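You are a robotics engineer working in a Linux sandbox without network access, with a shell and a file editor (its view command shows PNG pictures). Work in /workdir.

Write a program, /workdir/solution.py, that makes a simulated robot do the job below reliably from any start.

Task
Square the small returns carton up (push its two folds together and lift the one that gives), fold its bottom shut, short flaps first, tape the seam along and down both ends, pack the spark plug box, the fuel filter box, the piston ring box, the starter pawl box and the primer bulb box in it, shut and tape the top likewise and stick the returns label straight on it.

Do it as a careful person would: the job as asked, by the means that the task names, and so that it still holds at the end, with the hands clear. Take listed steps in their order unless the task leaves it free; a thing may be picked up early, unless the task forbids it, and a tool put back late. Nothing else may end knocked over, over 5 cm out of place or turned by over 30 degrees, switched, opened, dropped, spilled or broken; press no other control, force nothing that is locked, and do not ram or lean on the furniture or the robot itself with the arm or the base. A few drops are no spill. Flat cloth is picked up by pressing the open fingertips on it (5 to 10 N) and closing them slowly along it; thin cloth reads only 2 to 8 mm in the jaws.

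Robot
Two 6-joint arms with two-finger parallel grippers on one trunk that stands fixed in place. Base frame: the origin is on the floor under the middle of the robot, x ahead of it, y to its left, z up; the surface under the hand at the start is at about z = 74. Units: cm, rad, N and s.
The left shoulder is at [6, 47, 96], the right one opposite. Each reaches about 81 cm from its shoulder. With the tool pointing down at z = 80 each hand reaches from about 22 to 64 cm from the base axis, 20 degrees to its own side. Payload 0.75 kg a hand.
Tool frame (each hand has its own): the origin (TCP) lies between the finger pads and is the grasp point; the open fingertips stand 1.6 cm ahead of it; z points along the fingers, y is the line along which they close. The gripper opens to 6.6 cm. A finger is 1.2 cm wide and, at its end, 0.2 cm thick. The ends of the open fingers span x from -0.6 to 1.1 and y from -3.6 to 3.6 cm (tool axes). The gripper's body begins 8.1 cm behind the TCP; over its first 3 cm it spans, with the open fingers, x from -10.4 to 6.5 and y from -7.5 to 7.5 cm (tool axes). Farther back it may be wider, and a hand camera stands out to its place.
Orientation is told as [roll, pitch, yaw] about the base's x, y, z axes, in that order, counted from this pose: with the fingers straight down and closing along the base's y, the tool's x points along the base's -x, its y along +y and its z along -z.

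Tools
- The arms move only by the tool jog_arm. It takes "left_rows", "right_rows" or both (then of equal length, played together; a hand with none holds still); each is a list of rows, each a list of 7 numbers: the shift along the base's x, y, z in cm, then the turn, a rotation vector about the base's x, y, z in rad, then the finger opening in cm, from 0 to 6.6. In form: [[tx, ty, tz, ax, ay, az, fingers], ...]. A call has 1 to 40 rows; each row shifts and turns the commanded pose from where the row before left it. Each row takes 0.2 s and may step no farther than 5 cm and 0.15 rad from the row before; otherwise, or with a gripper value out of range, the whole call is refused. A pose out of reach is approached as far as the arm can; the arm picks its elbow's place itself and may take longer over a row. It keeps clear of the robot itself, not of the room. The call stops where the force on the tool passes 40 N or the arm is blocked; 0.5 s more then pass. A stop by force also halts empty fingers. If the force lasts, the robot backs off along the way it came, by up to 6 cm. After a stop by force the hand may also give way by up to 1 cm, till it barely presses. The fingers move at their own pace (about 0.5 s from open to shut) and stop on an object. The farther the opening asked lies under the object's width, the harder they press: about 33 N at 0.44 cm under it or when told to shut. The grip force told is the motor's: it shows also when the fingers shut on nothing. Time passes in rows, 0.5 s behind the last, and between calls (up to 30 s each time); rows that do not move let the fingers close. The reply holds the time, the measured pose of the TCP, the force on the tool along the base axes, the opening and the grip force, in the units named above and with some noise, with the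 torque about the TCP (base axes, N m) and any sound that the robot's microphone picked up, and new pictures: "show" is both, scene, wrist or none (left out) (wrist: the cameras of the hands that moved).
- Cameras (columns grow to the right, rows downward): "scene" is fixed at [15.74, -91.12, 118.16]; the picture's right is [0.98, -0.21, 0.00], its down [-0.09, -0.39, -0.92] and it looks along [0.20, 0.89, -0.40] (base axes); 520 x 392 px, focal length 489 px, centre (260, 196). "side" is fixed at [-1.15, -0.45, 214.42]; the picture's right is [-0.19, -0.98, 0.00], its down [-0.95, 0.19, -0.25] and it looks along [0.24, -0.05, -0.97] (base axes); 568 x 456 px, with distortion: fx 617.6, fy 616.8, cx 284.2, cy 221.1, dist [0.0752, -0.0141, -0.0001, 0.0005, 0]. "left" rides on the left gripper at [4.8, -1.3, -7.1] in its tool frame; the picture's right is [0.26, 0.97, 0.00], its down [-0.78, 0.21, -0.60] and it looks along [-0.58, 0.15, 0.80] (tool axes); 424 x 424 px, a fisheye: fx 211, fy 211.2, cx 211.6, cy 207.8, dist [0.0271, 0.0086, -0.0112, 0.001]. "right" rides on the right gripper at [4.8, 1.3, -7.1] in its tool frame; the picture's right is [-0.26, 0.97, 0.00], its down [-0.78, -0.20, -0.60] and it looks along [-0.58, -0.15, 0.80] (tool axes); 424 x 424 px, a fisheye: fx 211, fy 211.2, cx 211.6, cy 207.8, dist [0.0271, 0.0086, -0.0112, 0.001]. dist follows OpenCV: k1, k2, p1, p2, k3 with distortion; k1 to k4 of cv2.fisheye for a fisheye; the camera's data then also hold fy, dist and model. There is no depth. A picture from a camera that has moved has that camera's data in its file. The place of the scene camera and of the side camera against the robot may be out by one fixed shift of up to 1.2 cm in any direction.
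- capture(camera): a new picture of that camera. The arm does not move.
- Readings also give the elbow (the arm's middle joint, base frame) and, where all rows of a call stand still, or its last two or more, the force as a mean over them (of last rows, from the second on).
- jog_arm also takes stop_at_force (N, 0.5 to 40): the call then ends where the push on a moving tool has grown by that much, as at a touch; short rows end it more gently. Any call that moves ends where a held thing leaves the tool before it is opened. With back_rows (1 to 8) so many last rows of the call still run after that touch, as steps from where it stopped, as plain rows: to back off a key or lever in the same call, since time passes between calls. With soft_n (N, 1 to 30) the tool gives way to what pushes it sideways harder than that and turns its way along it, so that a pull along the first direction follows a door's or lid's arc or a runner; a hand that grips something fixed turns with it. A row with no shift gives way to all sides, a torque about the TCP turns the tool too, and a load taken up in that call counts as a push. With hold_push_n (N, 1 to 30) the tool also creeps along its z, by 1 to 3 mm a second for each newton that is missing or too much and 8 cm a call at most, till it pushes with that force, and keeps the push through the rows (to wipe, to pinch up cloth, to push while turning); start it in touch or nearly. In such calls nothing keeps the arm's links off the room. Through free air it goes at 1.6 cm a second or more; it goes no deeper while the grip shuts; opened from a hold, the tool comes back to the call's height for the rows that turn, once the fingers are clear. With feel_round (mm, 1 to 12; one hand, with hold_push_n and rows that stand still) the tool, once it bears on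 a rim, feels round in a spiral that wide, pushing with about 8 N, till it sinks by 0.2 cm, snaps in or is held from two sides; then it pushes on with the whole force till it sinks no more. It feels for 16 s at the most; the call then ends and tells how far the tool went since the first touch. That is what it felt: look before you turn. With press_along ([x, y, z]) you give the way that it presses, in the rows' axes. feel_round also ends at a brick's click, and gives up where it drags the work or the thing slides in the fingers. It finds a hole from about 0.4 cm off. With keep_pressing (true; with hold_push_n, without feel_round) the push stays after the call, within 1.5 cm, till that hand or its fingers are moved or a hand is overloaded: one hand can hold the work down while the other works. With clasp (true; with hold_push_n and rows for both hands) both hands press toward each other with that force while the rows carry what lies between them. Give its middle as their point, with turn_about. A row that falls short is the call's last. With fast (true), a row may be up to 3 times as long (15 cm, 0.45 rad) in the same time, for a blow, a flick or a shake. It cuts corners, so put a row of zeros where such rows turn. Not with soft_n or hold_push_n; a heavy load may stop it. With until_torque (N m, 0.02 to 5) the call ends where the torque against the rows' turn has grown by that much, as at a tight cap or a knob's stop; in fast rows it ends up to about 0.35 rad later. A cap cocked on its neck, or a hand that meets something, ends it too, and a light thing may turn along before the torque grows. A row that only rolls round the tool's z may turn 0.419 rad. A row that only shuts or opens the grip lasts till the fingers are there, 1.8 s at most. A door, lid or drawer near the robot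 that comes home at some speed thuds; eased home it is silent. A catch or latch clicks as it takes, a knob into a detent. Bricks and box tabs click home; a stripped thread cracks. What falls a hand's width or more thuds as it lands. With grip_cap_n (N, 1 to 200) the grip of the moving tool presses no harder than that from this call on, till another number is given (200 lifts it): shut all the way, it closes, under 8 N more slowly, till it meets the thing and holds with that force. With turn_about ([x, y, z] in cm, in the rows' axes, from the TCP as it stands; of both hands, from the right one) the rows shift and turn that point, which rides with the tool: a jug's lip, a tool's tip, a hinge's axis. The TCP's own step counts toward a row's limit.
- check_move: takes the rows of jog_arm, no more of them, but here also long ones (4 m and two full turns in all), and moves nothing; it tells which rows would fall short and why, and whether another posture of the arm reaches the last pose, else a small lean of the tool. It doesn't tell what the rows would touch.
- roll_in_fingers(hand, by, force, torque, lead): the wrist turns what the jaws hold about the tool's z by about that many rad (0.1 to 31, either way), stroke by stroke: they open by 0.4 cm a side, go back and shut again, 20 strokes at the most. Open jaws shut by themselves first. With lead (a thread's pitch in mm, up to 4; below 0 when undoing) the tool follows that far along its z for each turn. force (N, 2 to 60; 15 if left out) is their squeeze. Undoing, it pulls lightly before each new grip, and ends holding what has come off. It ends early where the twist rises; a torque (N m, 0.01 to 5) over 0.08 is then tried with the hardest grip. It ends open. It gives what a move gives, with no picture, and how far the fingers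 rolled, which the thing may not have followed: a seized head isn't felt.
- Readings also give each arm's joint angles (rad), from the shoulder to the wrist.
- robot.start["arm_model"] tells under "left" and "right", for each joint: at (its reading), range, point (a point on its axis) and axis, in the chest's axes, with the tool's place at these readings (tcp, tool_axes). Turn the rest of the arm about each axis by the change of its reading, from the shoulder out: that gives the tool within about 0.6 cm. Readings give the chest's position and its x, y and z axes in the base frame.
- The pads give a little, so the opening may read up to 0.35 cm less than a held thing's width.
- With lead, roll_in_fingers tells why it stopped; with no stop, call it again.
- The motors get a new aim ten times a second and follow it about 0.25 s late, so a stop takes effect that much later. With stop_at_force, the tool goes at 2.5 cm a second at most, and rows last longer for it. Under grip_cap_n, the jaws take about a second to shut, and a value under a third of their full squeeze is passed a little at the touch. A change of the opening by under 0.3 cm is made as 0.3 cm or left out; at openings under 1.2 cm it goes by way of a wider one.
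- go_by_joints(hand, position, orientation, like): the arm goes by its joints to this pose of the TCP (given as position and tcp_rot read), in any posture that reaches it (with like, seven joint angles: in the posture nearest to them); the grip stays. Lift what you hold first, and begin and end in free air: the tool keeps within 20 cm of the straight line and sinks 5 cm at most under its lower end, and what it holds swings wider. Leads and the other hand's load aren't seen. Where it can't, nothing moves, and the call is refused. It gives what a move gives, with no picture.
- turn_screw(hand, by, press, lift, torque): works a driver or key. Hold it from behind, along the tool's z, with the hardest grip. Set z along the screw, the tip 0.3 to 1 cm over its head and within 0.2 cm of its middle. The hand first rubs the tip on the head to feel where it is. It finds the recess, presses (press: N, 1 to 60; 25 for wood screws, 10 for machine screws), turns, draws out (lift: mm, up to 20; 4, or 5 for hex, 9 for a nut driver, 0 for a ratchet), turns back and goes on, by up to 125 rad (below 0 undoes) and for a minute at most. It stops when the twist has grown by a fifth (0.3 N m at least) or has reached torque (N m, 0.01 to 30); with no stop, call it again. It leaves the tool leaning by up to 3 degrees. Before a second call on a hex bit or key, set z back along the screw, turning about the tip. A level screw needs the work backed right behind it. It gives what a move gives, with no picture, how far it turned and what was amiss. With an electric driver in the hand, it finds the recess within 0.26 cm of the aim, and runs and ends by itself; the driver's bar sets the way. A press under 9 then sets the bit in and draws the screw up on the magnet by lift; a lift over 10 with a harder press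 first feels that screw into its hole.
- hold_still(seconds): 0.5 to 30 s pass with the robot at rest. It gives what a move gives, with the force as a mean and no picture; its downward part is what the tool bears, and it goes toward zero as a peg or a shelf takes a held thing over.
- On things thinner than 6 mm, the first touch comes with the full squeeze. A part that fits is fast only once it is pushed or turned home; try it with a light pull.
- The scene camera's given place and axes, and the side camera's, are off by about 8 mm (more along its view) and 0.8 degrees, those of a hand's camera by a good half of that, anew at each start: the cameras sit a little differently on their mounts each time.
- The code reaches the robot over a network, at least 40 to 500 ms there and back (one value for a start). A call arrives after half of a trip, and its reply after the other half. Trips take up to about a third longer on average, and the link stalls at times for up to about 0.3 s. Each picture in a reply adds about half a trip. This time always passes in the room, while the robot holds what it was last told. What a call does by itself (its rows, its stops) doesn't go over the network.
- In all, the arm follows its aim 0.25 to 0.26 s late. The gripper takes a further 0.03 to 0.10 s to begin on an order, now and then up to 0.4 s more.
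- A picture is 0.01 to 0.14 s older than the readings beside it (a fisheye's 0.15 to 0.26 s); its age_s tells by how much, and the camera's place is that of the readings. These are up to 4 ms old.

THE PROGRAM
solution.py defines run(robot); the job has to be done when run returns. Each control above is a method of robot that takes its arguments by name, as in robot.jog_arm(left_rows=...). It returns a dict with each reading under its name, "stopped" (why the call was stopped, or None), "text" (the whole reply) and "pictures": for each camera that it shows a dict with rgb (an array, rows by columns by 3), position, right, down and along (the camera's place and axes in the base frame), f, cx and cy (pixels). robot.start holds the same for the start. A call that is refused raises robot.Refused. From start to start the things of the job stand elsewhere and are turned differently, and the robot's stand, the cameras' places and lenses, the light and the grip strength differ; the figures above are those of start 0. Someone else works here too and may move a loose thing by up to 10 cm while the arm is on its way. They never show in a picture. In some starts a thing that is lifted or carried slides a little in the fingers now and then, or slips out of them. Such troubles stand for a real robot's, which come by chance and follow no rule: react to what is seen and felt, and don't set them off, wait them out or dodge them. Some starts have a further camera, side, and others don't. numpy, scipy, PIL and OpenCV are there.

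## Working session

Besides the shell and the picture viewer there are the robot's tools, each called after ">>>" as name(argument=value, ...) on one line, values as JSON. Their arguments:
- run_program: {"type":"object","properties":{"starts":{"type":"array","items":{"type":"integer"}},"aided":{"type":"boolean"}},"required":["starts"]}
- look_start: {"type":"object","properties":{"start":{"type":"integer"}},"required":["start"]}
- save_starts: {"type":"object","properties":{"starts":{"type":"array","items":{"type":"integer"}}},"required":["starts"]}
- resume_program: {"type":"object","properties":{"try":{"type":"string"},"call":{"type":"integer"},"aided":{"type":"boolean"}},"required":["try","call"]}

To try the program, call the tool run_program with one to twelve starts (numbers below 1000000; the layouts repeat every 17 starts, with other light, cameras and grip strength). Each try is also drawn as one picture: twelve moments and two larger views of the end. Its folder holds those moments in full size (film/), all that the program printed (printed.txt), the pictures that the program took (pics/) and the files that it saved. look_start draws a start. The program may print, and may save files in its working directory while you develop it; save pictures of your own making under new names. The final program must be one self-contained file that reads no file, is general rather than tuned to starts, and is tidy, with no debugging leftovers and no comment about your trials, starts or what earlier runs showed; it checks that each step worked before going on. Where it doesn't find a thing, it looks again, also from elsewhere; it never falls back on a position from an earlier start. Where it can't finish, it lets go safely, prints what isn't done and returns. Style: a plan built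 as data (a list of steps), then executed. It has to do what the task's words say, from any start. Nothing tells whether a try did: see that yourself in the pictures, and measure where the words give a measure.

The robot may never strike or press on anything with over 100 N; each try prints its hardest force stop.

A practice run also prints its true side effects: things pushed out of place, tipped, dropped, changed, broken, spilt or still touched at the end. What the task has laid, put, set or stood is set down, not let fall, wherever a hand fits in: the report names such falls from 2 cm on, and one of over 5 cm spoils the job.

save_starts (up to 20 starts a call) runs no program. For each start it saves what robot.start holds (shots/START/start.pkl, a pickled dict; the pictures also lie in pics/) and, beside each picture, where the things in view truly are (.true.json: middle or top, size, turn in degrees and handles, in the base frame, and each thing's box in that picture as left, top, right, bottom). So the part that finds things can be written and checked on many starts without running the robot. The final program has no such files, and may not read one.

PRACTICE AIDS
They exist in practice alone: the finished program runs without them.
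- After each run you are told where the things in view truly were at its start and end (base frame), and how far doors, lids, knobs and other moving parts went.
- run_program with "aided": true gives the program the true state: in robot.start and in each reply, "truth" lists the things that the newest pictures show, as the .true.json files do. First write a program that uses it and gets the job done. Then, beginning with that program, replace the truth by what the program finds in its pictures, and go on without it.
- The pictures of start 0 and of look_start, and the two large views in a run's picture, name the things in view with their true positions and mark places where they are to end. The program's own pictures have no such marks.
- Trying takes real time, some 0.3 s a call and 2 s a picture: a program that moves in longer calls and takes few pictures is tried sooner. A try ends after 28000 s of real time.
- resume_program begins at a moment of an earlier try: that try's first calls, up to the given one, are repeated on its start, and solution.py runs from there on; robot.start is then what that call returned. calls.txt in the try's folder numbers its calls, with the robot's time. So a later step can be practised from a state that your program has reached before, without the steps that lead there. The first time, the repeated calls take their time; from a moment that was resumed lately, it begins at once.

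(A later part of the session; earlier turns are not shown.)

```bash
cd /workdir && sed -n 250,505p src/e_steps.py; cat dev/x3.py
```

```text
    H.move(**clasp(down, -3, 16), step=0.7)
    H.shift(**{hand: -3 * SIDE[hand] * EY + 16 * EZ for hand in HANDS})
    job.park()
    job.carton = down
    job.look()


# ---------------------------------------------------------------- the flaps

def fold_short_flaps(job):
    """Folds both short flaps well past shut and holds them there, so that they stay shut."""
    H = job.hands

    def on_flaps(angle, off=0.0):
        poses = {}
        for hand in HANDS:
            (hinge, way, normal), (_, out, along, _) = c.flap(hand, c.up, angle), c.wall(hand)
            away = along * np.sign(along @ c.across)
            R = tool(leaning(-out, np.interp(angle, (0, 60, 90, 150), (35, 22, 22, 2))) + 0.15 * away, x=-away)
            poses[hand] = *within_reach(hand, hinge + way * 3.7 + normal * (0.35 + off) + away * 1.5, R), 0
        return poses

    for goal in (155, 160, 165):
        c = job.carton
        start = min(c.flaps[hand, c.up] for hand in HANDS)
        H.swing(**{hand: (*within_reach(hand, p + 7 * EZ, R), 0) for hand, (p, R, _) in on_flaps(start, 2.5).items()})
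        H.settle(**on_flaps(start, 2.5))
        H.follow([on_flaps(angle) for angle in np.linspace(start, goal, 16)], step=1.0, wait=1)
        H.call('hold_still', seconds=30)
        H.follow([on_flaps(angle) for angle in np.linspace(goal, 60, 6)], step=1.5)
        H.move(**{hand: within_reach(hand, H[hand].aim[0] + 8 * EZ, H[hand].aim[1]) for hand in HANDS})
        job.park()
        c.flaps.update({(hand, c.up): 90 for hand in HANDS})
        c = job.look()
        if min(c.flaps[hand, c.up] for hand in HANDS) > 87:
            return
    raise Failed('the short flaps do not stay shut')


def on_long_flaps(c, angle, off, tilt, inside=False):
    """Shut fingers on the outside, or the inside, of both long flaps."""
    poses = {}
    for hand in HANDS:
        wall = c.long_wall(hand)
        (hinge, way, normal), out = c.flap(wall, c.up, angle), c.wall(wall)[1]
        R = tool(leaning(-out, tilt), x=-out if inside else out)
        side = -1 if inside else 1
        poses[hand] = *within_reach(hand, hinge + way * (5.8 if inside else 5.2) + side * normal * (BOARD / 2 + off + 0.6 * abs(R[:, 0] @ normal)), R), 0
    return poses


def fold_long_flaps(job):
    """Folds both long flaps down on the short ones; they spring back about half way."""
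    H = job.hands
    for goal in (92, 97, 102):
        c = job.carton
        walls = [c.long_wall(hand) for hand in HANDS]
        start = min(c.flaps[wall, c.up] for wall in walls)
        tilt = lambda angle: np.interp(angle, (-30, 0, 90), (62, 48, 40))
        H.swing(**{hand: (*within_reach(hand, p + 6 * EZ, R), 0) for hand, (p, R, _) in on_long_flaps(c, start, 4, tilt(start)).items()})
        H.settle(**on_long_flaps(c, start, 1.5, tilt(start)))
        H.follow([on_long_flaps(c, angle, 0, tilt(angle)) for angle in np.linspace(start, goal, 12)], step=1.0, wait=1)
        H.call('hold_still', seconds=30)
        H.follow([on_long_flaps(c, angle, 0, tilt(angle)) for angle in np.linspace(goal, 25, 5)], step=1.5)
        H.move(**{hand: within_reach(hand, H[hand].aim[0] + 6 * EZ, H[hand].aim[1]) for hand in HANDS})
        job.park()
        c.flaps.update({(wall, c.up): 52 for wall in walls})
        c = job.look()
        if min(c.flaps[wall, c.up] for wall in walls) > 42:
            return
    raise Failed('the long flaps do not fold')


def spread_flaps(job):
    """Bends the long top flaps outward, to make room for a hand in the carton."""
    H, c = job.hands, job.carton
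    H.swing(**{hand: (*within_reach(hand, p + 6 * EZ, R), 0) for hand, (p, R, _) in on_long_flaps(c, 0, 3, 22, True).items()})
    H.settle(**on_long_flaps(c, 0, 3, 22, True))
    H.follow([on_long_flaps(c, angle, 0, 22, True) for angle in np.linspace(0, -60, 7)], step=1.0, wait=1)
    H.follow([on_long_flaps(c, angle, 0.5, 22, True) for angle in (-35, -10)], step=1.5)
    H.move(**{hand: within_reach(hand, H[hand].aim[0] + 8 * EZ, H[hand].aim[1]) for hand in HANDS})
    job.park()
    c.flaps.update({(c.long_wall(hand), 1): -28 for hand in HANDS})
    job.look()


# ---------------------------------------------------------------- taping

GUN_HELD = (ROLLER - GUN_GRASP) * vec(1, -1, -1), np.diag([1.0, -1, -1])  # the roller's place and the gun's axes in the hand


def gun_axes(travel, lean):
    """The gun nose down, its handle leaning so far the way that it travels."""
    nose, side = -EZ * cosd(lean) - travel * sind(lean), EZ * sind(lean) - travel * cosd(lean)
    return np.column_stack([nose, side, np.cross(nose, side)])


def holding(job, roller, axes):
    """The right hand's pose that puts the gun's roller at this place."""
    p, R = job.held
    return roller - axes @ R.T @ p, axes @ R.T


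def rearing(job, share):
    """The gun on its way from lying at its place to standing on its nose, which rests on the table all the while."""
    p, G = job.gun_home
    rim = p + G @ (ROLLER - GUN_HALF * EZ)
    rim = rim - share * max(0, rim[0] - 66) * EX
    G = between((rim, rot(G[:, 0], job.gun_tilt) @ G), (rim, gun_axes(heading(165), 40)), share)[1]
    return holding(job, vec(rim[0], rim[1], TABLE + ROLLER_RADIUS * norm(G[:2, 2])) + GUN_HALF * G[:, 2], G)


def gun_aloft(job):
    p, G = job.gun_home
    nose = p + G @ ROLLER
    return holding(job, vec(min(nose[0] - 8, 58), nose[1] + 2, 84), gun_axes(heading(150), 5))


def take_gun(job):
    """Takes the gun by its handle, with the wrist bent back as the taping needs it, and rears it up on its nose to lift it."""
    H = job.hands
    job.gun_home, job.held, job.gun_tilt = job.eyes.gun(), GUN_HELD, 0
    at, R = rearing(job, 0)
    while not all(-2.98 < inverse('right', at - back * R[:, 2], R, bent=True)[0][3] - H['right'].offset[3] < 0 for back in (0, 6, 14)):
        job.gun_tilt += 1
        at, R = rearing(job, 0)
    H.swing(right=(at - 14 * R[:, 2], R), bent=True)
    H.settle(right=(at - 6 * R[:, 2], R, 4.2))
    H.settle(right=(at - 0.6 * R[:, 2],), step=1.5)
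    H.move(right=(at,), wait=1)
    H.move(right=(at, R, 0), wait=4)
    H['right'].load = GUN_MASS / 2, job.held[0] * 0.45
    H.move(right=[rearing(job, share) for share in np.linspace(0.1, 1, 10)], step=1.5, turn=0.06, wait=1)
    H['right'].load = GUN_MASS, job.held[0] * 0.45
    H.move(right=gun_aloft(job), step=2, turn=0.06)
    H.settle(right=holding(job, vec(50, -24, 94), gun_axes(heading(125), -10)), step=2.5, turn=0.08, tolerance=0.3)
    job.held = job.eyes.held_gun(job.held)


def return_gun(job):
    H = job.hands
    H.settle(right=holding(job, vec(50, -24, 94), gun_axes(heading(125), -10)), step=2.5, turn=0.08, tolerance=0.3)
    job.held = job.eyes.held_gun(job.held)
    H.settle(right=gun_aloft(job), step=2.5, turn=0.08, tolerance=0.3)
    p, R = rearing(job, 1)
    H.move(right=(p + 2 * EZ, R), step=2, turn=0.06)
    H.move(right=(p, R), step=0.6)
    H['right'].load = GUN_MASS / 2, job.held[0] * 0.45
    H.move(right=[rearing(job, share) for share in np.linspace(0.9, 0, 10)], step=1.5, turn=0.06, wait=1)
    H['right'].load = EMPTY
    H.move(right=(None, None, 5.0), wait=3)
    H.shift(right=-14 * H['right'].aim[1][:, 2])
    job.park('right')


def hold_seam(job):
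    """The left fingertips press both long flaps shut, toward the seam's near end."""
    H, c = job.hands, job.carton
    R = tool(leaning(-c.seam, 35), x=c.seam)
    at = c.top + 8.3 * c.seam + 0.25 * EZ
    H.swing(left=(at + 9 * EZ, R, OPEN))
    H.settle(left=(at + 6.5 * EZ,))
    H.move(left=(at - 2.2 * EZ,), step=0.8, wait=1)


class Roller:
    """Steers the gun's roller in the seam's plane: s along the seam from its middle, h above the carton's top."""

    def __init__(self, job):
        self.job, self.hands, self.top, self.seam = job, job.hands, job.carton.top, job.carton.seam
        self.snug = job.hands['right'].opening

    def pose(self, s, h, lean):
        return holding(self.job, self.top + s * self.seam + h * EZ, gun_axes(self.seam, lean))

    def where(self):
        p, R = self.hands['right'].pose
        d = p + R @ self.job.held[0] - self.top
        return vec(d @ self.seam, d[2])

    def go(self, *points, step=0.5):
        self.hands.move(right=[self.pose(*point) for point in points], step=step, turn=0.05, wait=1)
        return self.where()

    def press(self, face, way, lean, bends, slide=vec(0, 0)):
        """Presses the roller on a face, with the arm giving way by more and more cm, until the tape is heard to stick; tells the aim that does it."""
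        aim, bend, depth = face, 0, 0
        for k, wanted in enumerate(bends):
            depth += wanted - bend
            aim = face + depth * way + k * slide
            bend = (aim - self.go((*aim, lean))) @ way
            if self.hands.heard('rip') or self.hands['right'].opening > self.snug + 0.04:
                break
        return aim


def tape_seam(job):
    """Rolls the tape up the far end and along the seam to beyond its middle, and cuts it off."""
    H, roller = job.hands, Roller(job)
    end, r = LONG / 2 + BOARD, ROLLER_RADIUS
    H.move(right=[roller.pose(-end - 7, 8, -15), roller.pose(-end - 6, 0, -40)], step=2, turn=0.06)
    H.settle(right=roller.pose(-end - 3, -3.6, -57), step=1.5, turn=0.06, tolerance=0.3)
    H.heard('rip')
    for h in (-4.4, -2.4, -0.5):
        roller.go((-end - r - 0.8, h + 0.6, -57))
        s, h = roller.press(vec(-end - r, h), vec(1, 0), -57, (1.1, 1.4, 1.7, 2.0), vec(0, -0.1))
        roller.go((-end - r - 0.8, h, -57))
    roller.go((-end - r - 0.5, 2, -50), (-end + 0.6, 2.4, -8))
    s, h = roller.press(vec(-end + 0.6, r), vec(0, -1), -8, (1.4, 1.8, 2.2))
    h -= 0.9
    roller.go((-6, h, -8), (2.2, h, -6))
    H.move(right=[roller.pose(2.2, 4, -6), roller.pose(-9, 6, -8)], step=1.0, turn=0.06)
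    H.shift(left=5 * EZ, step=1.0)
    job.park('left')


# ---------------------------------------------------------------- packing

TILT = 24  # of the tool about its closing line while it packs, so that its cameras clear the carton
# For each box: the hand that packs it, and its place along the seam and away from that hand's long wall.
SLOTS = {'piston ring box': ('right', -5.3, 4.2), 'starter pawl box': ('right', 5.0, 3.8), 'primer bulb box': ('right', 0.0, 4.7),
         'fuel filter box': ('left', -3.3, 3.2), 'spark plug box': ('left', 1.3, 2.5)}


def pack_box(job, name):
    H, c = job.hands, job.carton
    hand, s, t = SLOTS[name]
    p, axes, size = job.eyes.box(name)
    depth = min(1.9, size[2] - 0.55)
    far = SIDE[hand] * c.across
    options = []
    for way in (axes[:, 0], -axes[:, 0]):
        R = tool(leaning(way, TILT), x=-way)
        at = p + (size[2] / 2 - depth) * EZ + way * max(0, 4.2 - t) * 0.7
        solved = [inverse(hand, at + up * EZ, R) for up in (0, 4, 10)]
        options.append((min(min(margin, q[4] - 0.15, 0.3) for q, margin in solved) - abs(wrap(azimuth(way) - azimuth(far))) / 2000, at, R, way))
    _, at, R, way = max(options, key=lambda option: option[0])
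    wide = min(OPEN, size[1] + 2.0)
    H.swing(**{hand: (*within_reach(hand, at + 10 * EZ, R), wide)})
    H.settle(**{hand: (at + 3.5 * EZ, R)})
    H.settle(**{hand: (at, R)}, step=1.2)
    H.move(**{hand: (at, R, 0)}, wait=4)
    inside = R.T @ (p - at)
    H.move(**{hand: within_reach(hand, at + 20 * EZ, R)})
    roll = rot(np.cross(c.seam, EZ), 3.3 * s)
    R = roll @ tool(leaning(far, TILT), x=-far)
    rest = vec(*c.p[:2], MAT + 2 * BOARD + size[2] / 2 + abs(sind(3.3 * s)) * size[1] / 2 + 0.3) + s * c.seam + t * far
    at = rest - R @ inside
    H.swing(**{hand: within_reach(hand, at - 21 * R[:, 2], R)})
    H.settle(**{hand: within_reach(hand, at - 12 * R[:, 2], R)})
    H.move(**{hand: (at, R)}, step=1.2, wait=1)
    H.move(**{hand: (at, R, min(OPEN, size[1] + 0.9))}, wait=3)
    H.move(**{hand: [within_reach(hand, at - k * R[:, 2], R) for k in (6, 12, 21)]}, step=2)
    job.park(hand)
    job.look()


def snap(job, *cams):
    Log.truth = {}
    for c in cams: job.hands.call('capture', camera=c)
    print('   LABEL', [(n, {k: v for k, v in t.items() if k not in ('name', 'box')}) for n, t in Log.truth.items() if 'label' in n and 'feeder' not in n])

def label1(job):
    H = job.hands
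    p, way = vec(57.4, 33.2, 81.5), heading(37)
    end = p - 5.7 * way
    # look from above with the left, then watch with the right
    z = leaning(way, 20)
    H.swing(left=(end + 10 * EZ - 3 * way, tool(z, x=-way), OPEN))
    snap(job, 'left')
    R = tool(leaning(way, 68), x=np.cross(way, EZ))
    near = None
    H.swing(left=(end - 5 * R[:, 2] + 12 * EZ, R), bent=True)
    H.settle(left=(end - 2 * way, R, 2.5))
    snap(job, 'left', 'right')
    H.settle(left=(end + 1.5 * way,), step=1.0, tolerance=0.1)
    snap(job, 'left', 'right')
    H.move(left=(None, None, 0), wait=4)
    snap(job, 'left', 'right')
    H.move(left=(end + 1.5 * way + 5 * EZ,), step=0.7, wait=1)
    H.move(left=(end + 1.5 * way + 12 * EZ,), step=1, wait=1)
    snap(job, 'left')
PLAN.append(('label1', label1))

def label2(job):
    H = job.hands
    job.park('right')
    c = job.look()
    way = -c.seam
    R = tool(leaning(way, 80), x=np.cross(way, EZ))
    mid = c.top - 3.4 * c.across + 1.0 * c.seam
    at = mid - 4.2 * way
    print('   goal', mid, azimuth(way) - 90)
    H.swing(left=(at + 9 * EZ + 1.0 * way, R), bent=True)
    S = tool(leaning(heading(75), 30), x=-EZ)
    H.swing(right=(mid + 8 * EZ + 9 * way - 4 * c.across, S, OPEN))
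    H.settle(left=(at + 5.8 * EZ + 1.0 * way, R))
    snap(job, 'left', 'right', 'side')
    H.move(left=[(at + 4.3 * EZ + 1.0 * way,), (at + 3 * EZ + 0.5 * way,)], step=0.5, wait=1)
    snap(job, 'left', 'right')
    H.move(left=(at + 1.8 * EZ + 0.2 * way,), step=0.5, wait=1)
    snap(job, 'left', 'right', 'scene')
    S = tool(leaning(-way, 25), x=way)
    p = mid + 4.3 * way + 0.25 * EZ
    H.settle(right=(p + 2.5 * EZ, S, 4.5))
    H.move(right=(p - 0.8 * EZ,), step=0.6, wait=1)
    snap(job, 'left', 'right')
    p = mid + 2 * way + 0.25 * EZ
    H.move(right=[(H['right'].aim[0] + 2 * EZ,), (p + 1.2 * EZ,), (p - 0.8 * EZ,)], step=0.6, wait=1)
    snap(job, 'left', 'right')
    H.move(left=(at + 2.6 * EZ + 0.2 * way, R, 1.6), wait=3)
    snap(job, 'left', 'right')
    H.move(left=(at + 2.6 * EZ - 1 * way,), step=0.4, wait=1)
    snap(job, 'left', 'right')
    H.move(left=(at + 2.6 * EZ - 4 * way,), step=0.5, wait=1)
    snap(job, 'left', 'right')
    H.shift(left=6 * EZ - 2 * way, right=6 * EZ)
    job.park()
    snap(job, 'left', 'right', 'scene', 'side')
PLAN.append(('label2', label2))
```

```bash
cd /workdir && cat dev/aid.py mock.py mk.sh dry.sh dev/vt.py dev/matfit.py; sed -n 40,107p dev/base.py
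```

```text
import pickle, glob, os, time
np.set_printoptions(precision=1, suppress=True, linewidth=200)
class Log:
    calls = 0; free = False; near = {}; truth = {}; joints = []; loud = True
_call = Hands.call
def call(self, name, **a):
    r = _call(self, name, **a); Log.calls += 1; Log.last = r if 'left_tcp_rot' in r else {**Log.last, **r}
    for t in r.get('truth') or []: Log.truth[t['name'].replace('small returns ', '')] = t
    if name in ('jog_arm', 'go_by_joints'):
        s = []
        for h in HANDS:
            if h + '_rows' in a or a.get('hand') == h:
                A = self[h]; (p, R), (q, S) = A.aim, A.pose
                if not MOCK:
                    with open('/workdir/state/joints.log', 'ab') as f: pickle.dump((Log.calls, h, inverse(h, *A.sent, A.joints)[0], A.joints, A.force, r[h + '_moment'], A.load, A.q, A.offset), f)
                s.append('%s%s e%s r%.0f lag%.1f F%s o%.2f' % (h[0], q, q - p, math.degrees(norm(rotvec(S @ R.T))), norm(A.sent[0] - A.told[0]), np.round(A.force).astype(int), A.opening))
        extra = [l for l in r['text'].split('\n') if not l.startswith(('time', 'left_', 'right_', 'chest', 'left joints', 'right joints', 'truth', 'stops so far', 'stopped in'))]
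        if Log.loud or r['stopped'] or extra: print('#%d' % Log.calls, ' '.join(s), r['stopped'] or '', ' | '.join(extra)[:200])
    return r
Hands.call = call
_solve = Hands.solve
def solve(self, hand, pose, near):
    q, m = inverse(hand, *pose, near)
    if m < 0 or np.abs(q - near).max() > 0.7: print('WARN', hand, pose[0], 'margin %.2f' % m, near, q)
    return _solve(self, hand, pose, near)
Hands.solve = solve

_swing = Hands.swing
def swing(self, **k):
    Log.rooms = []; t = time.process_time(); r = _swing(self, **k)
    if len(Log.rooms) > 1: print('   detour', len(Log.rooms), '%.1f -> %.1f' % (Log.rooms[0], max(Log.rooms)), '%.1fs' % (time.process_time() - t))
    return r
_room = Hands.room
def room(self, *a):
    Log.rooms.append(_room(self, *a)); return Log.rooms[-1]
Hands.room = room
Hands.swing = swing

def peek(job, *cams):
    Log.truth = {}
    for c in cams or ('scene',): job.hands.call('capture', camera=c)
def true_carton(job, *cams):
    peek(job, *cams); T = Log.truth; c = job.carton
    if MOCK: return c
    seam0 = azimuth(c.seam)
    for w in ('left', 'right', 'back'):
        t = T.get('carton %s wall' % w)
        if t and c.angle > 30:
            if (np.array(t['centre']) - c.p) @ c.wall(w)[1] < 0: c = c.facing(seam0 + 180)
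            break
    ang = [t['now'] if 'back' not in n else 180 - t['now'] for n, t in T.items() if n.endswith(' wall')]
    if ang: c.angle = float(np.mean(ang))
    for w in WALLS:
        for e, en in ((-1, 'bottom'), (1, 'top')):
            t = T.get('carton %s %s flap' % (w, en))
            if t: c.flaps[w, e] = t['now']
    p0, R0 = c.p, c.R
    def res(x):
        c.p, c.R = p0 + x[:3], turned(x[3:]) @ R0; r = list(x * 1e-3); P = c.panels()
        for w in WALLS:
            t = T.get('carton %s wall' % w if w != 'front' else 'carton')
            if t and w != 'front': r += list(P[w].p - t['centre'])
            for e, en in ((-1, 'bottom'), (1, 'top')):
                t = T.get('carton %s %s flap' % (w, en))
                if t: r += list(c.flap(w, e)[0] - t['pivot']) + list(P[w, e].p - t['centre'])
        return r
    r = least_squares(res, np.zeros(6)); res(r.x)
    print('   CARTON#%d' % Log.calls, c.p, 'x az %.1f el %.1f' % (azimuth(c.R[:, 0]), math.degrees(math.asin(c.R[2, 0]))), 'z', np.round(c.R[:, 2] * 100).astype(int), 'angle %.1f' % c.angle,
          ' '.join('%s%s%d' % (w[0], 'bt'[e > 0], a) for (w, e), a in c.flaps.items() if abs(a) > 0.5), 'fit %.2f' % np.abs(r.fun).max(),
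          [(n, {k: v for k, v in t.items() if k not in ('name', 'box')}) for n, t in T.items() if 'tape' in n and 'gun' not in n] or '')
    return c.facing(seam0)

def key(r): return '%08.2f_%s' % (r['time'], '_'.join('%.0f' % v for v in (*r['left_position'], *r['right_position'])))
MOCK = False
def run(robot):
    Log.last = robot.start
    for t in robot.start.get('truth') or []: Log.truth[t['name'].replace('small returns ', '')] = t
    done = -1
    if robot.start['time'] > 0.5:
        fs = sorted(glob.glob('/workdir/state/*.pkl'), key=lambda f: (f.split('/')[-1][:-4] != key(robot.start), abs(float(f.split('/')[-1][:8]) - robot.start['time']), -os.path.getmtime(f)))
        state, name, Log.calls = pickle.load(open(fs[0], 'rb'))
        print('resumed after', name, fs[0].split('/')[-1], key(robot.start))
        job = Job(robot); thaw(job, state)
        done = [s[0] for s in PLAN].index(name)
    else:
        job = Job(robot)
    Log.hands = job.hands; Log.job = job; Log.sent0 = {h: job.hands[h].sent for h in HANDS}
    for name, step, *args in PLAN[done + 1:]:
        try: step(job, *args)
        except Failed as e: print('FAILED', name, e); return
        if MOCK: print('==', name, ' '.join('%s%.1f' % kv for kv in Log.near.items() if kv[1] < 2)); Log.near = {}; continue
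        job.hands.call('hold_still', seconds=0.5)
        print('== %s: call %d t%.0f' % (name, Log.calls, Log.last['time']))
        if name == STOP: pickle.dump((freeze(job), name, Log.calls), open('/workdir/state/%s.pkl' % key(Log.last), 'wb')); return
        pickle.dump((freeze(job), name, Log.calls), open('/workdir/state/%s.pkl' % key(Log.last), 'wb'))
def pack(v):
    if type(v).__name__ in globals() and type(v) is globals()[type(v).__name__] and hasattr(v, '__dict__'):
        return ('@', type(v).__name__, {k: pack(x) for k, x in v.__dict__.items() if k not in ('robot', 'obstacles')})
    if isinstance(v, dict): return {k: pack(x) for k, x in v.items()}
    if isinstance(v, list): return [pack(x) for x in v]
    return v
def unpack(v):
    if isinstance(v, tuple) and len(v) == 3 and isinstance(v[0], str) and v[0] == '@':
        o = object.__new__(globals()[v[1]]); o.__dict__.update({k: unpack(x) for k, x in v[2].items()}); return o
    if isinstance(v, dict): return {k: unpack(x) for k, x in v.items()}
    if isinstance(v, list): return [unpack(x) for x in v]
    return v
def freeze(job): return pack(job)
def thaw(job, state):
    robot = job.hands.robot; job.__dict__.update(unpack(state).__dict__); job.hands.robot = robot; job.hands.obstacles = job.obstacles; job.eyes.hands = job.hands
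    for a in job.hands.arms.values():
        a.read(robot.start); a.__dict__.setdefault('cargo', np.zeros((0, 3))); a.__dict__.setdefault('adrift', False)
        if isinstance(a.bias, tuple):
            a.sent = a.sent[0] + a.bias[0], a.sent[1] @ a.bias[1]; a.bias = np.zeros(6); a.load = EMPTY; a.driven = a.q

def true_gun(job, prior, *cams):
    peek(job, *cams)
    if MOCK: return None
    for c in ('side', 'scene', 'left', 'right'):
        if 'red tape gun' not in Log.truth: job.hands.call('capture', camera=c)
    t = Log.truth.get('red tape gun')
    if not t: print('   no gun in truth'); return None
    c = np.array(t['centre'], float); h = np.array(t['handles'][0], float)
    def res(x):
        G = turned(x) @ prior
        return [*((c + G @ vec(-9.34, -1.70, 0) - h) / 0.05), (math.degrees(math.acos(np.clip(G[2, 2], -1, 1))) - t.get('tilt', 0)) / 0.3,
                wrap(azimuth(G[:, 0]) - t['yaw']) / 0.3 * math.hypot(G[0, 0], G[1, 0]), *(x / 0.5)]
    return c, turned(least_squares(res, vec(0.01, 0.01, 0.01)).x) @ prior

_go = Roller.go
def go(self, *points, **k):
    m = _go(self, *points, **k); job = self.job
    if MOCK: print('#', points[-1], job.hands['right'].q)
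    if MOCK or not TRACE: return m
    mz = job.hands['right'].pose[1][:, 2] @ Log.last['right_moment']
    t = true_gun(job, job.hands['right'].pose[1] @ job.held[1], 'side')
    tr = t[0] + t[1] @ ROLLER - self.top if t else vec(0, 0, 0)
    print('     cmd', np.array(points[-1]), 'kin %.2f %.2f lat %.2f' % (*m, (job.hands['right'].pose[0] + job.hands['right'].pose[1] @ job.held[0] - self.top) @ np.cross(EZ, self.seam)), 'dq', np.degrees(job.hands['right'].joints + job.hands['right'].offset - job.hands['right'].q), 'true %.2f %.2f lat %.2f' % (tr @ self.seam, tr[2], tr @ np.cross(EZ, self.seam)), 'Mz %.2f sh %.1f' % (mz, weight_moments('right', job.hands['right'].q, job.hands['right'].load)[1]))
    if TRACE > 1:
        class J: pass
        j = J(); j.hands = job.hands; j.carton = copy.deepcopy(job.carton); true_carton(j, 'scene', 'side')
    return m
Roller.go = go
TRACE = 0
STOP = 'label2'
_row_to = Arm.row_to
def row_to(self, q, grip):
    if MOCK:
        def low(k, v): Log.near[k] = min(Log.near.get(k, 99), v)
        h = self.hand; p, R = forward(h, q); e, w, _ = links(h, q); mat = Log.job.eyes.mat
        pts = p + hand_points(grip) @ R.T
        low('pitch', 10 * abs(q[4])); low('lim', 10 * min((q - LOW).min(), (HIGH - q).min())); low('reach', 60.3 - norm(w - shoulder(h)))
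        low('sh', 14 - weight_moments(h, q, self.load)[1])
        back = pts[hand_points(grip)[:, 2] < -6]
        B = rot(EY, 30)
        for n, s in (('plat', Solid(vec(-13, 0, 63.3), np.eye(3), (60, 160, 40))), ('table', Solid(mat + vec(21, 0, -10.2), np.eye(3), (80, 200, 20))),
                     ('board', Solid(mat + vec(18, 0, 0) + 15 * B[:, 2], B, (0.5, 42, 30))), ('feeder', Solid(mat + vec(15, 33, 3.6), np.eye(3), (14, 14, 7.5)))):
            low(n, min(s.distance(back).min(), s.distance(np.array([e, (e + w) / 2, w])).min() - 3))
        if self.load[0] == 0 and not (h == 'right' and q[4] < 0): 
            g = (back - mat - vec(12, -31.5, 2.7)) @ rot(EZ, 10)
            low('gun', min(Solid((-9.3, -1.7, 0), np.eye(3), (12, 2.2, 3.4)).distance(g).min(), np.maximum(np.hypot(g[:, 0] - 2.9, g[:, 1] - 0.7) - 5.5, g[:, 2] - 2.9).min()))
        o = Log.hands['left' if h == 'right' else 'right']; op = o.aim[0] + hand_points(o.grip)[::2] @ o.aim[1].T
        low('hands', np.linalg.norm(pts[::2, None] - op, axis=-1).min())
    return _row_to(self, q, grip)
Arm.row_to = row_to
"""kinematic dry run of solution.py:  python mock.py [state-key-prefix]"""
import sys,pickle,glob,numpy as np,os
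from scipy.spatial.transform import Rotation as Rot
import solution as S
S.MOCK=True; S.Log.loud=len(sys.argv)>2
class R:
    class Refused(Exception): pass
    def __init__(s):
        s.start=pickle.load(open('shots/0/start.pkl','rb')); s.t=0
        s.q={h:np.delete(np.array(s.start[h+'_joint angles']),2) for h in S.HANDS}; s.g={h:6.6 for h in S.HANDS}
        if len(sys.argv)>1 and sys.argv[1]!='-':
            f=max((f for f in glob.glob('state/*.pkl') if pickle.load(open(f,'rb'))[1]==sys.argv[1]),key=os.path.getmtime)
            j=S.unpack(pickle.load(open(f,'rb'))[0]); s.t=float(f[6:14])
            for h in S.HANDS: s.q[h]=j.hands[h].q-j.hands[h].offset; s.g[h]=j.hands[h].grip
            s.start={**s.start,**s.reply()}
        s.c=None
    def reply(s):
        r=dict(time=s.t,stopped=None,text='',pictures={})
        for h in S.HANDS:
            p,M=S.forward(h,s.q[h])
            r.update({h+'_position':p-M@S.TIP,h+'_tcp_rot':Rot.from_matrix(M@S.DOWN).as_euler('xyz'),h+'_joint angles':np.insert(s.q[h],2,0),h+'_contact_force':[0,0,0],h+'_opening':s.g[h],h+'_gripper_force':0,h+'_moment':[0,0,0]})
        return r
    def jog_arm(s,**k):
        A=S.Log.hands
        if s.c is None: s.c={h:S.inverse(h,*S.Log.sent0[h],s.q[h])[0] for h in S.HANDS}
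        for h in S.HANDS:
            for row in k.get(h+'_rows',[]):
                assert np.linalg.norm(row[:3])<=5 and np.linalg.norm(row[3:6])<=0.15 and 0<=row[6]<=6.6,row
                p,M=S.forward(h,s.c[h]); M2=Rot.from_rotvec(row[3:6]).as_matrix()@M
                s.c[h]=S.inverse(h,p-M@S.TIP+row[:3]+M2@S.TIP,M2,s.c[h])[0]; s.g[h]=row[6]
                m=S.weight_moments(h,s.q[h],A[h].load); b=0.92*(S.FRICTION+S.LOADED*abs(m)); z=s.c[h]+S.SAG*m; s.q[h]=np.clip(s.q[h],z-b,z+b)
        s.t+=0.5+0.2*len(k.get('left_rows',k.get('right_rows'))); return s.reply()
    def go_by_joints(s,hand,position,orientation,like):
        s.c[hand]=np.delete(np.array(like),2); s.q[hand]=s.c[hand].copy(); return s.reply()
    def capture(s,camera): return dict(time=s.t,pictures={camera:s.start.get('pictures',{}).get(camera)},text='',stopped=None)
    def check_move(s,**k): return dict(text='',stopped=None)
    def hold_still(s,seconds): s.t+=seconds; return s.reply()
S.run(R())
#!/bin/bash
cat src/a_geometry.py src/b_arms.py src/c_carton.py "$@" dev/aid.py > solution.py
for m in "36.5 -2" "36.5 7" "48.5 -2" "48.5 7"; do set -- $m; echo "--- $m"; MATX=$1 MATY=$2 python mock.py - 2>&1 | grep -vE '^#|^WARN' | cut -c1-150 | awk '/^==/{if (NF>2 && $2 !~ /b$/) {$1=""; printf "%s;", $0}; next} {print "\n" $0}'; echo; done
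import sys,json; sys.path.insert(0,'/workdir/dev')
from base import *
def cam(path):
    j=json.load(open(path+'.json')); j['rgb']=cv2.imread(path+'.png')[...,::-1]
    return Cam(j)
def rect(c,o,u,v,w,h,s,grid=None):
    """picture of plane o+a*u+b*v, a right in 0..w, b down in 0..h"""
    a,b=np.meshgrid(np.arange(int(w*s))/s,np.arange(int(h*s))/s)
    P=np.asarray(o,float)+a[...,None]*np.asarray(u,float)+b[...,None]*np.asarray(v,float)
    px=c.project(P).astype(np.float32)
    im=cv2.remap(np.ascontiguousarray(c.rgb[...,::-1]),px[...,0],px[...,1],cv2.INTER_CUBIC)
    if grid:
        for i in range(0,int(w)+1,grid):
            for j in range(0,int(h)+1,grid): cv2.circle(im,(int(i*s),int(j*s)),1,(255,255,0),-1)
    return im
import sys,glob,copy,time; sys.path.insert(0,'/workdir/dev')
from vt import *
from scipy.optimize import least_squares, minimize
def sample(img,px):
    px=px.astype(np.float32); sh=px.shape[:-1]; px=px.reshape(-1,1,2)
    out=[cv2.remap(img,px[i:i+30000,:,0],px[i:i+30000,:,1],cv2.INTER_LINEAR,borderValue=0) for i in range(0,len(px),30000)]
    return np.concatenate(out).reshape(sh+img.shape[2:])
def moved(c,x):
    d=copy.copy(c); d.R=Rot.from_rotvec(x[:3]).as_matrix()@c.R; d.p=c.p+x[3:6]; return d
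def classes(c):
    im=cv2.GaussianBlur(c.rgb.astype(np.float32),(0,0),0.8)
    r,g,b=im[...,0],im[...,1],im[...,2]
    gr=(g-r)/(g+r+10)
    green=((gr>0.07)&(g>40)&(g>b*0.95)).astype(np.float32)
    warm=((gr<-0.02)&(r>90)).astype(np.float32)
    return green,warm,gr
def coarse(c,mat,covered):
    green,warm,gr=classes(c)
    X,Y=np.meshgrid(np.arange(-19.25,20,1.5),np.arange(-24.75,25,1.5))
    P=np.stack([X.ravel()+mat[0],Y.ravel()+mat[1],np.full(X.size,74.2)],1)
    ins=(abs(X.ravel())<16)&(abs(Y.ravel())<21)&~covered(P)
    sgn=np.where(ins,1.0,-1.0)
    x=np.zeros(6); sc=vec(.07,.07,.07,1,1,1)
    for s in (10,5,2.5,1.2):
        I=cv2.GaussianBlur(green-warm*0.5,(0,0),s)
        f=lambda u: -np.sum(sgn*sample(I,moved(c,u*sc).project(P)))+3*u@u
        u=minimize(f,x/sc,method='Powell',options=dict(xtol=0.02,ftol=1e-3)).x; x=u*sc
    return x
def mat_marks(mat):
    P,T,K=[],[],[]
    for ax,(h,w) in enumerate(((16,21),(21,16))):
        for o in np.arange(-h,h+.1,2.0)+0:
            for t in np.arange(-w+2,w-1.9,2.0)+ (1 if True else 0):
                if t>w-2: continue
                p=np.zeros(3); p[ax]=o; p[1-ax]=t; n=np.zeros(3); n[ax]=1
                P.append(p+vec(*mat,74.2)); T.append(n*(np.sign(o) or 1)); K.append(abs(o)>h-.1)
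    return np.array(P),np.array(T),np.array(K)
def fine(c,x,mat,covered,dbg=False):
    green,warm,gr=classes(c); lum=c.rgb.astype(np.float32)[...,:2].mean(2)
    P,N,K=mat_marks(mat); A=np.cross(EZ,N)
    gin=cv2.erode(cv2.morphologyEx(green,cv2.MORPH_CLOSE,np.ones((3,3))),np.ones((3,3)))
    for it,reach in enumerate((1.5,0.9,0.6,0.5)):
        d=moved(c,x); s=np.linspace(-reach,reach,21)
        G=P[:,None,None]+s[None,:,None,None]*N[:,None,None]+vec(-.45,-.15,.15,.45)[None,None,:,None]*A[:,None,None]
        px=d.project(G)
        L=sample(lum,px).mean(2); Gr=sample(gr,px).mean(2); ok=sample(gin,px).min((1,2))>0.9
        W=sample(warm,px).mean(2); Gm=sample(green,px).mean(2)
        ridge=L-L.mean(1,keepdims=True); step=-np.gradient(Gr,axis=1)
        step=np.gradient(L,axis=1)
        resp=np.where(K[:,None],step,ridge)
        j=resp[:,1:-1].argmax(1)+1; i=np.arange(len(P))
        a,b,e=resp[i,j-1],resp[i,j],resp[i,j+1]
        off=s[j]+(s[1]-s[0])*np.clip(0.5*(a-e)/(a-2*b+e-1e-9),-1,1)
        good=np.where(K,(Gm[:,0]>.8)&(W[:,-1]>.8)&~covered(P+N*1.5)&~covered(P-N*1.5),ok&(b>3)&(it>0))
        Q=P+off[:,None]*N; q=d.project(Q); t=d.project(Q+0.1*A)-q; n=np.stack([-t[:,1],t[:,0]],1); n/=np.linalg.norm(n,axis=1,keepdims=True)+1e-9
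        g=good
        res=lambda x: np.r_[np.sum((moved(c,x).project(P[g])-q[g])*n[g],1)/0.4,x/vec(.1,.1,.1,1.5,1.5,1.5)]
        r=least_squares(res,x,loss='soft_l1',x_scale=vec(.01,.01,.01,.3,.3,.3)); x=r.x
    C=np.linalg.inv(r.jac.T@r.jac)
    return x,(g&K).sum(),(g&~K).sum(),np.median(abs(r.fun[:-6]))*0.4,np.sqrt(np.diag(C)),C
if __name__=='__main__':
    mat=vec(41.3,0.6)
    def covered(P):
        q=P-vec(44.33,-4.3,0); a=q@hdir(-5.7); n=q@hdir(84.3)
        return (abs(a)<12.7)&(abs(n)<18.7)
    fs=[f[:-4] for f in sorted(glob.glob('runs/008_start0/pics/0[123]*_*.png')) if f.split('/')[-1][:3]>='013']
    ims=[];out={}
    for f in fs:
        c=cam(f); t=time.time()
        x=coarse(c,mat,covered); x,ne,ng,med,sd,C=fine(c,x,mat,covered)
        out[f]=(x,C,ne,ng,med)
        print(f[-9:],np.degrees(x[:3]).round(1),x[3:].round(1),ne,ng,'%.2f'%med,np.degrees(sd[:3]).round(1),sd[3:].round(1),'%.1f'%(time.time()-t))
        im=rect(moved(c,x),vec(62,32,74.2),-EY,-EX,62,46,5)
        cv2.rectangle(im,(int((32-mat[1]-21)*5),int((62-mat[0]-16)*5)),(int((32-mat[1]+21)*5),int((62-mat[0]+16)*5)),(0,0,255),1)
        cv2.putText(im,f.split('/')[-1],(3,14),0,0.5,(0,255,255),1); ims.append(im)
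    ims+= [ims[0]*0]*2
    cv2.imwrite('view/a.png',np.vstack([np.hstack(ims[i:i+6]) for i in range(0,30,6)]))
    import pickle; pickle.dump(out,open('view/fit8.pkl','wb'))
        self.p = np.array(pic['position'], float)
        R = np.column_stack([pic['right'], pic['down'], pic['along']]).astype(float)
        u, _, vt = np.linalg.svd(R)
        self.R = u @ vt
        self.f = vec(pic['f'], pic.get('fy', pic['f']))
        self.c = vec(pic['cx'], pic['cy'])
        self.model = pic.get('model', 'pinhole')
        self.dist = np.array(pic.get('dist', [0] * 5), float)

    def project(self, P):
        P = np.asarray(P, float)
        q = (P - self.p) @ self.R
        x, y, z = q[..., 0], q[..., 1], q[..., 2]
        k = self.dist
        if self.model == 'fisheye':
            r = np.hypot(x, y) + 1e-9
            t = np.arctan2(r, z)
            t2 = t * t
            s = t * (1 + t2 * (k[0] + t2 * (k[1] + t2 * (k[2] + t2 * k[3])))) / r
            s = np.where(t < 1.4, s, 1e3)
            u, v = x * s, y * s
        else:
            z = np.maximum(z, 1e-3)
            x, y = x / z, y / z
            r2 = np.minimum(x * x + y * y, 2.0)
            s = 1 + r2 * (k[0] + r2 * (k[1] + r2 * k[4]))
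            u = x * s + 2 * k[2] * x * y + k[3] * (r2 + 2 * x * x)
            v = y * s + k[2] * (r2 + 2 * y * y) + 2 * k[3] * x * y
        return np.stack([u, v], -1) * self.f + self.c

    def rays(self, px):
        m = (np.asarray(px, float) - self.c) / self.f
        k = self.dist
        if self.model == 'fisheye':
            d = np.linalg.norm(m, axis=-1) + 1e-9
            t = d.copy()
            for _ in range(8):
                t2 = t * t
                t = d / (1 + t2 * (k[0] + t2 * (k[1] + t2 * (k[2] + t2 * k[3]))))
            q = np.concatenate([m * (np.sin(t) / d)[..., None], np.cos(t)[..., None]], -1)
        else:
            n = m.copy()
            for _ in range(8):
                x, y = n[..., 0], n[..., 1]
                r2 = x * x + y * y
                s = 1 + r2 * (k[0] + r2 * (k[1] + r2 * k[4]))
                dx = 2 * k[2] * x * y + k[3] * (r2 + 2 * x * x)
                dy = k[2] * (r2 + 2 * y * y) + 2 * k[3] * x * y
                n = (m - np.stack([dx, dy], -1)) / s[..., None]
            q = np.concatenate([n, np.ones(n.shape[:-1] + (1,))], -1)
            q /= np.linalg.norm(q, axis=-1, keepdims=True)
        return q @ self.R.T

    def on_plane(self, px, z):
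        d = self.rays(px)
        return self.p + d * ((z - self.p[2]) / d[..., 2])[..., None]


def sind(a):
    return math.sin(math.radians(a))


def cosd(a):
    return math.cos(math.radians(a))


def hdir(a):
    return vec(cosd(a), sind(a), 0)
```

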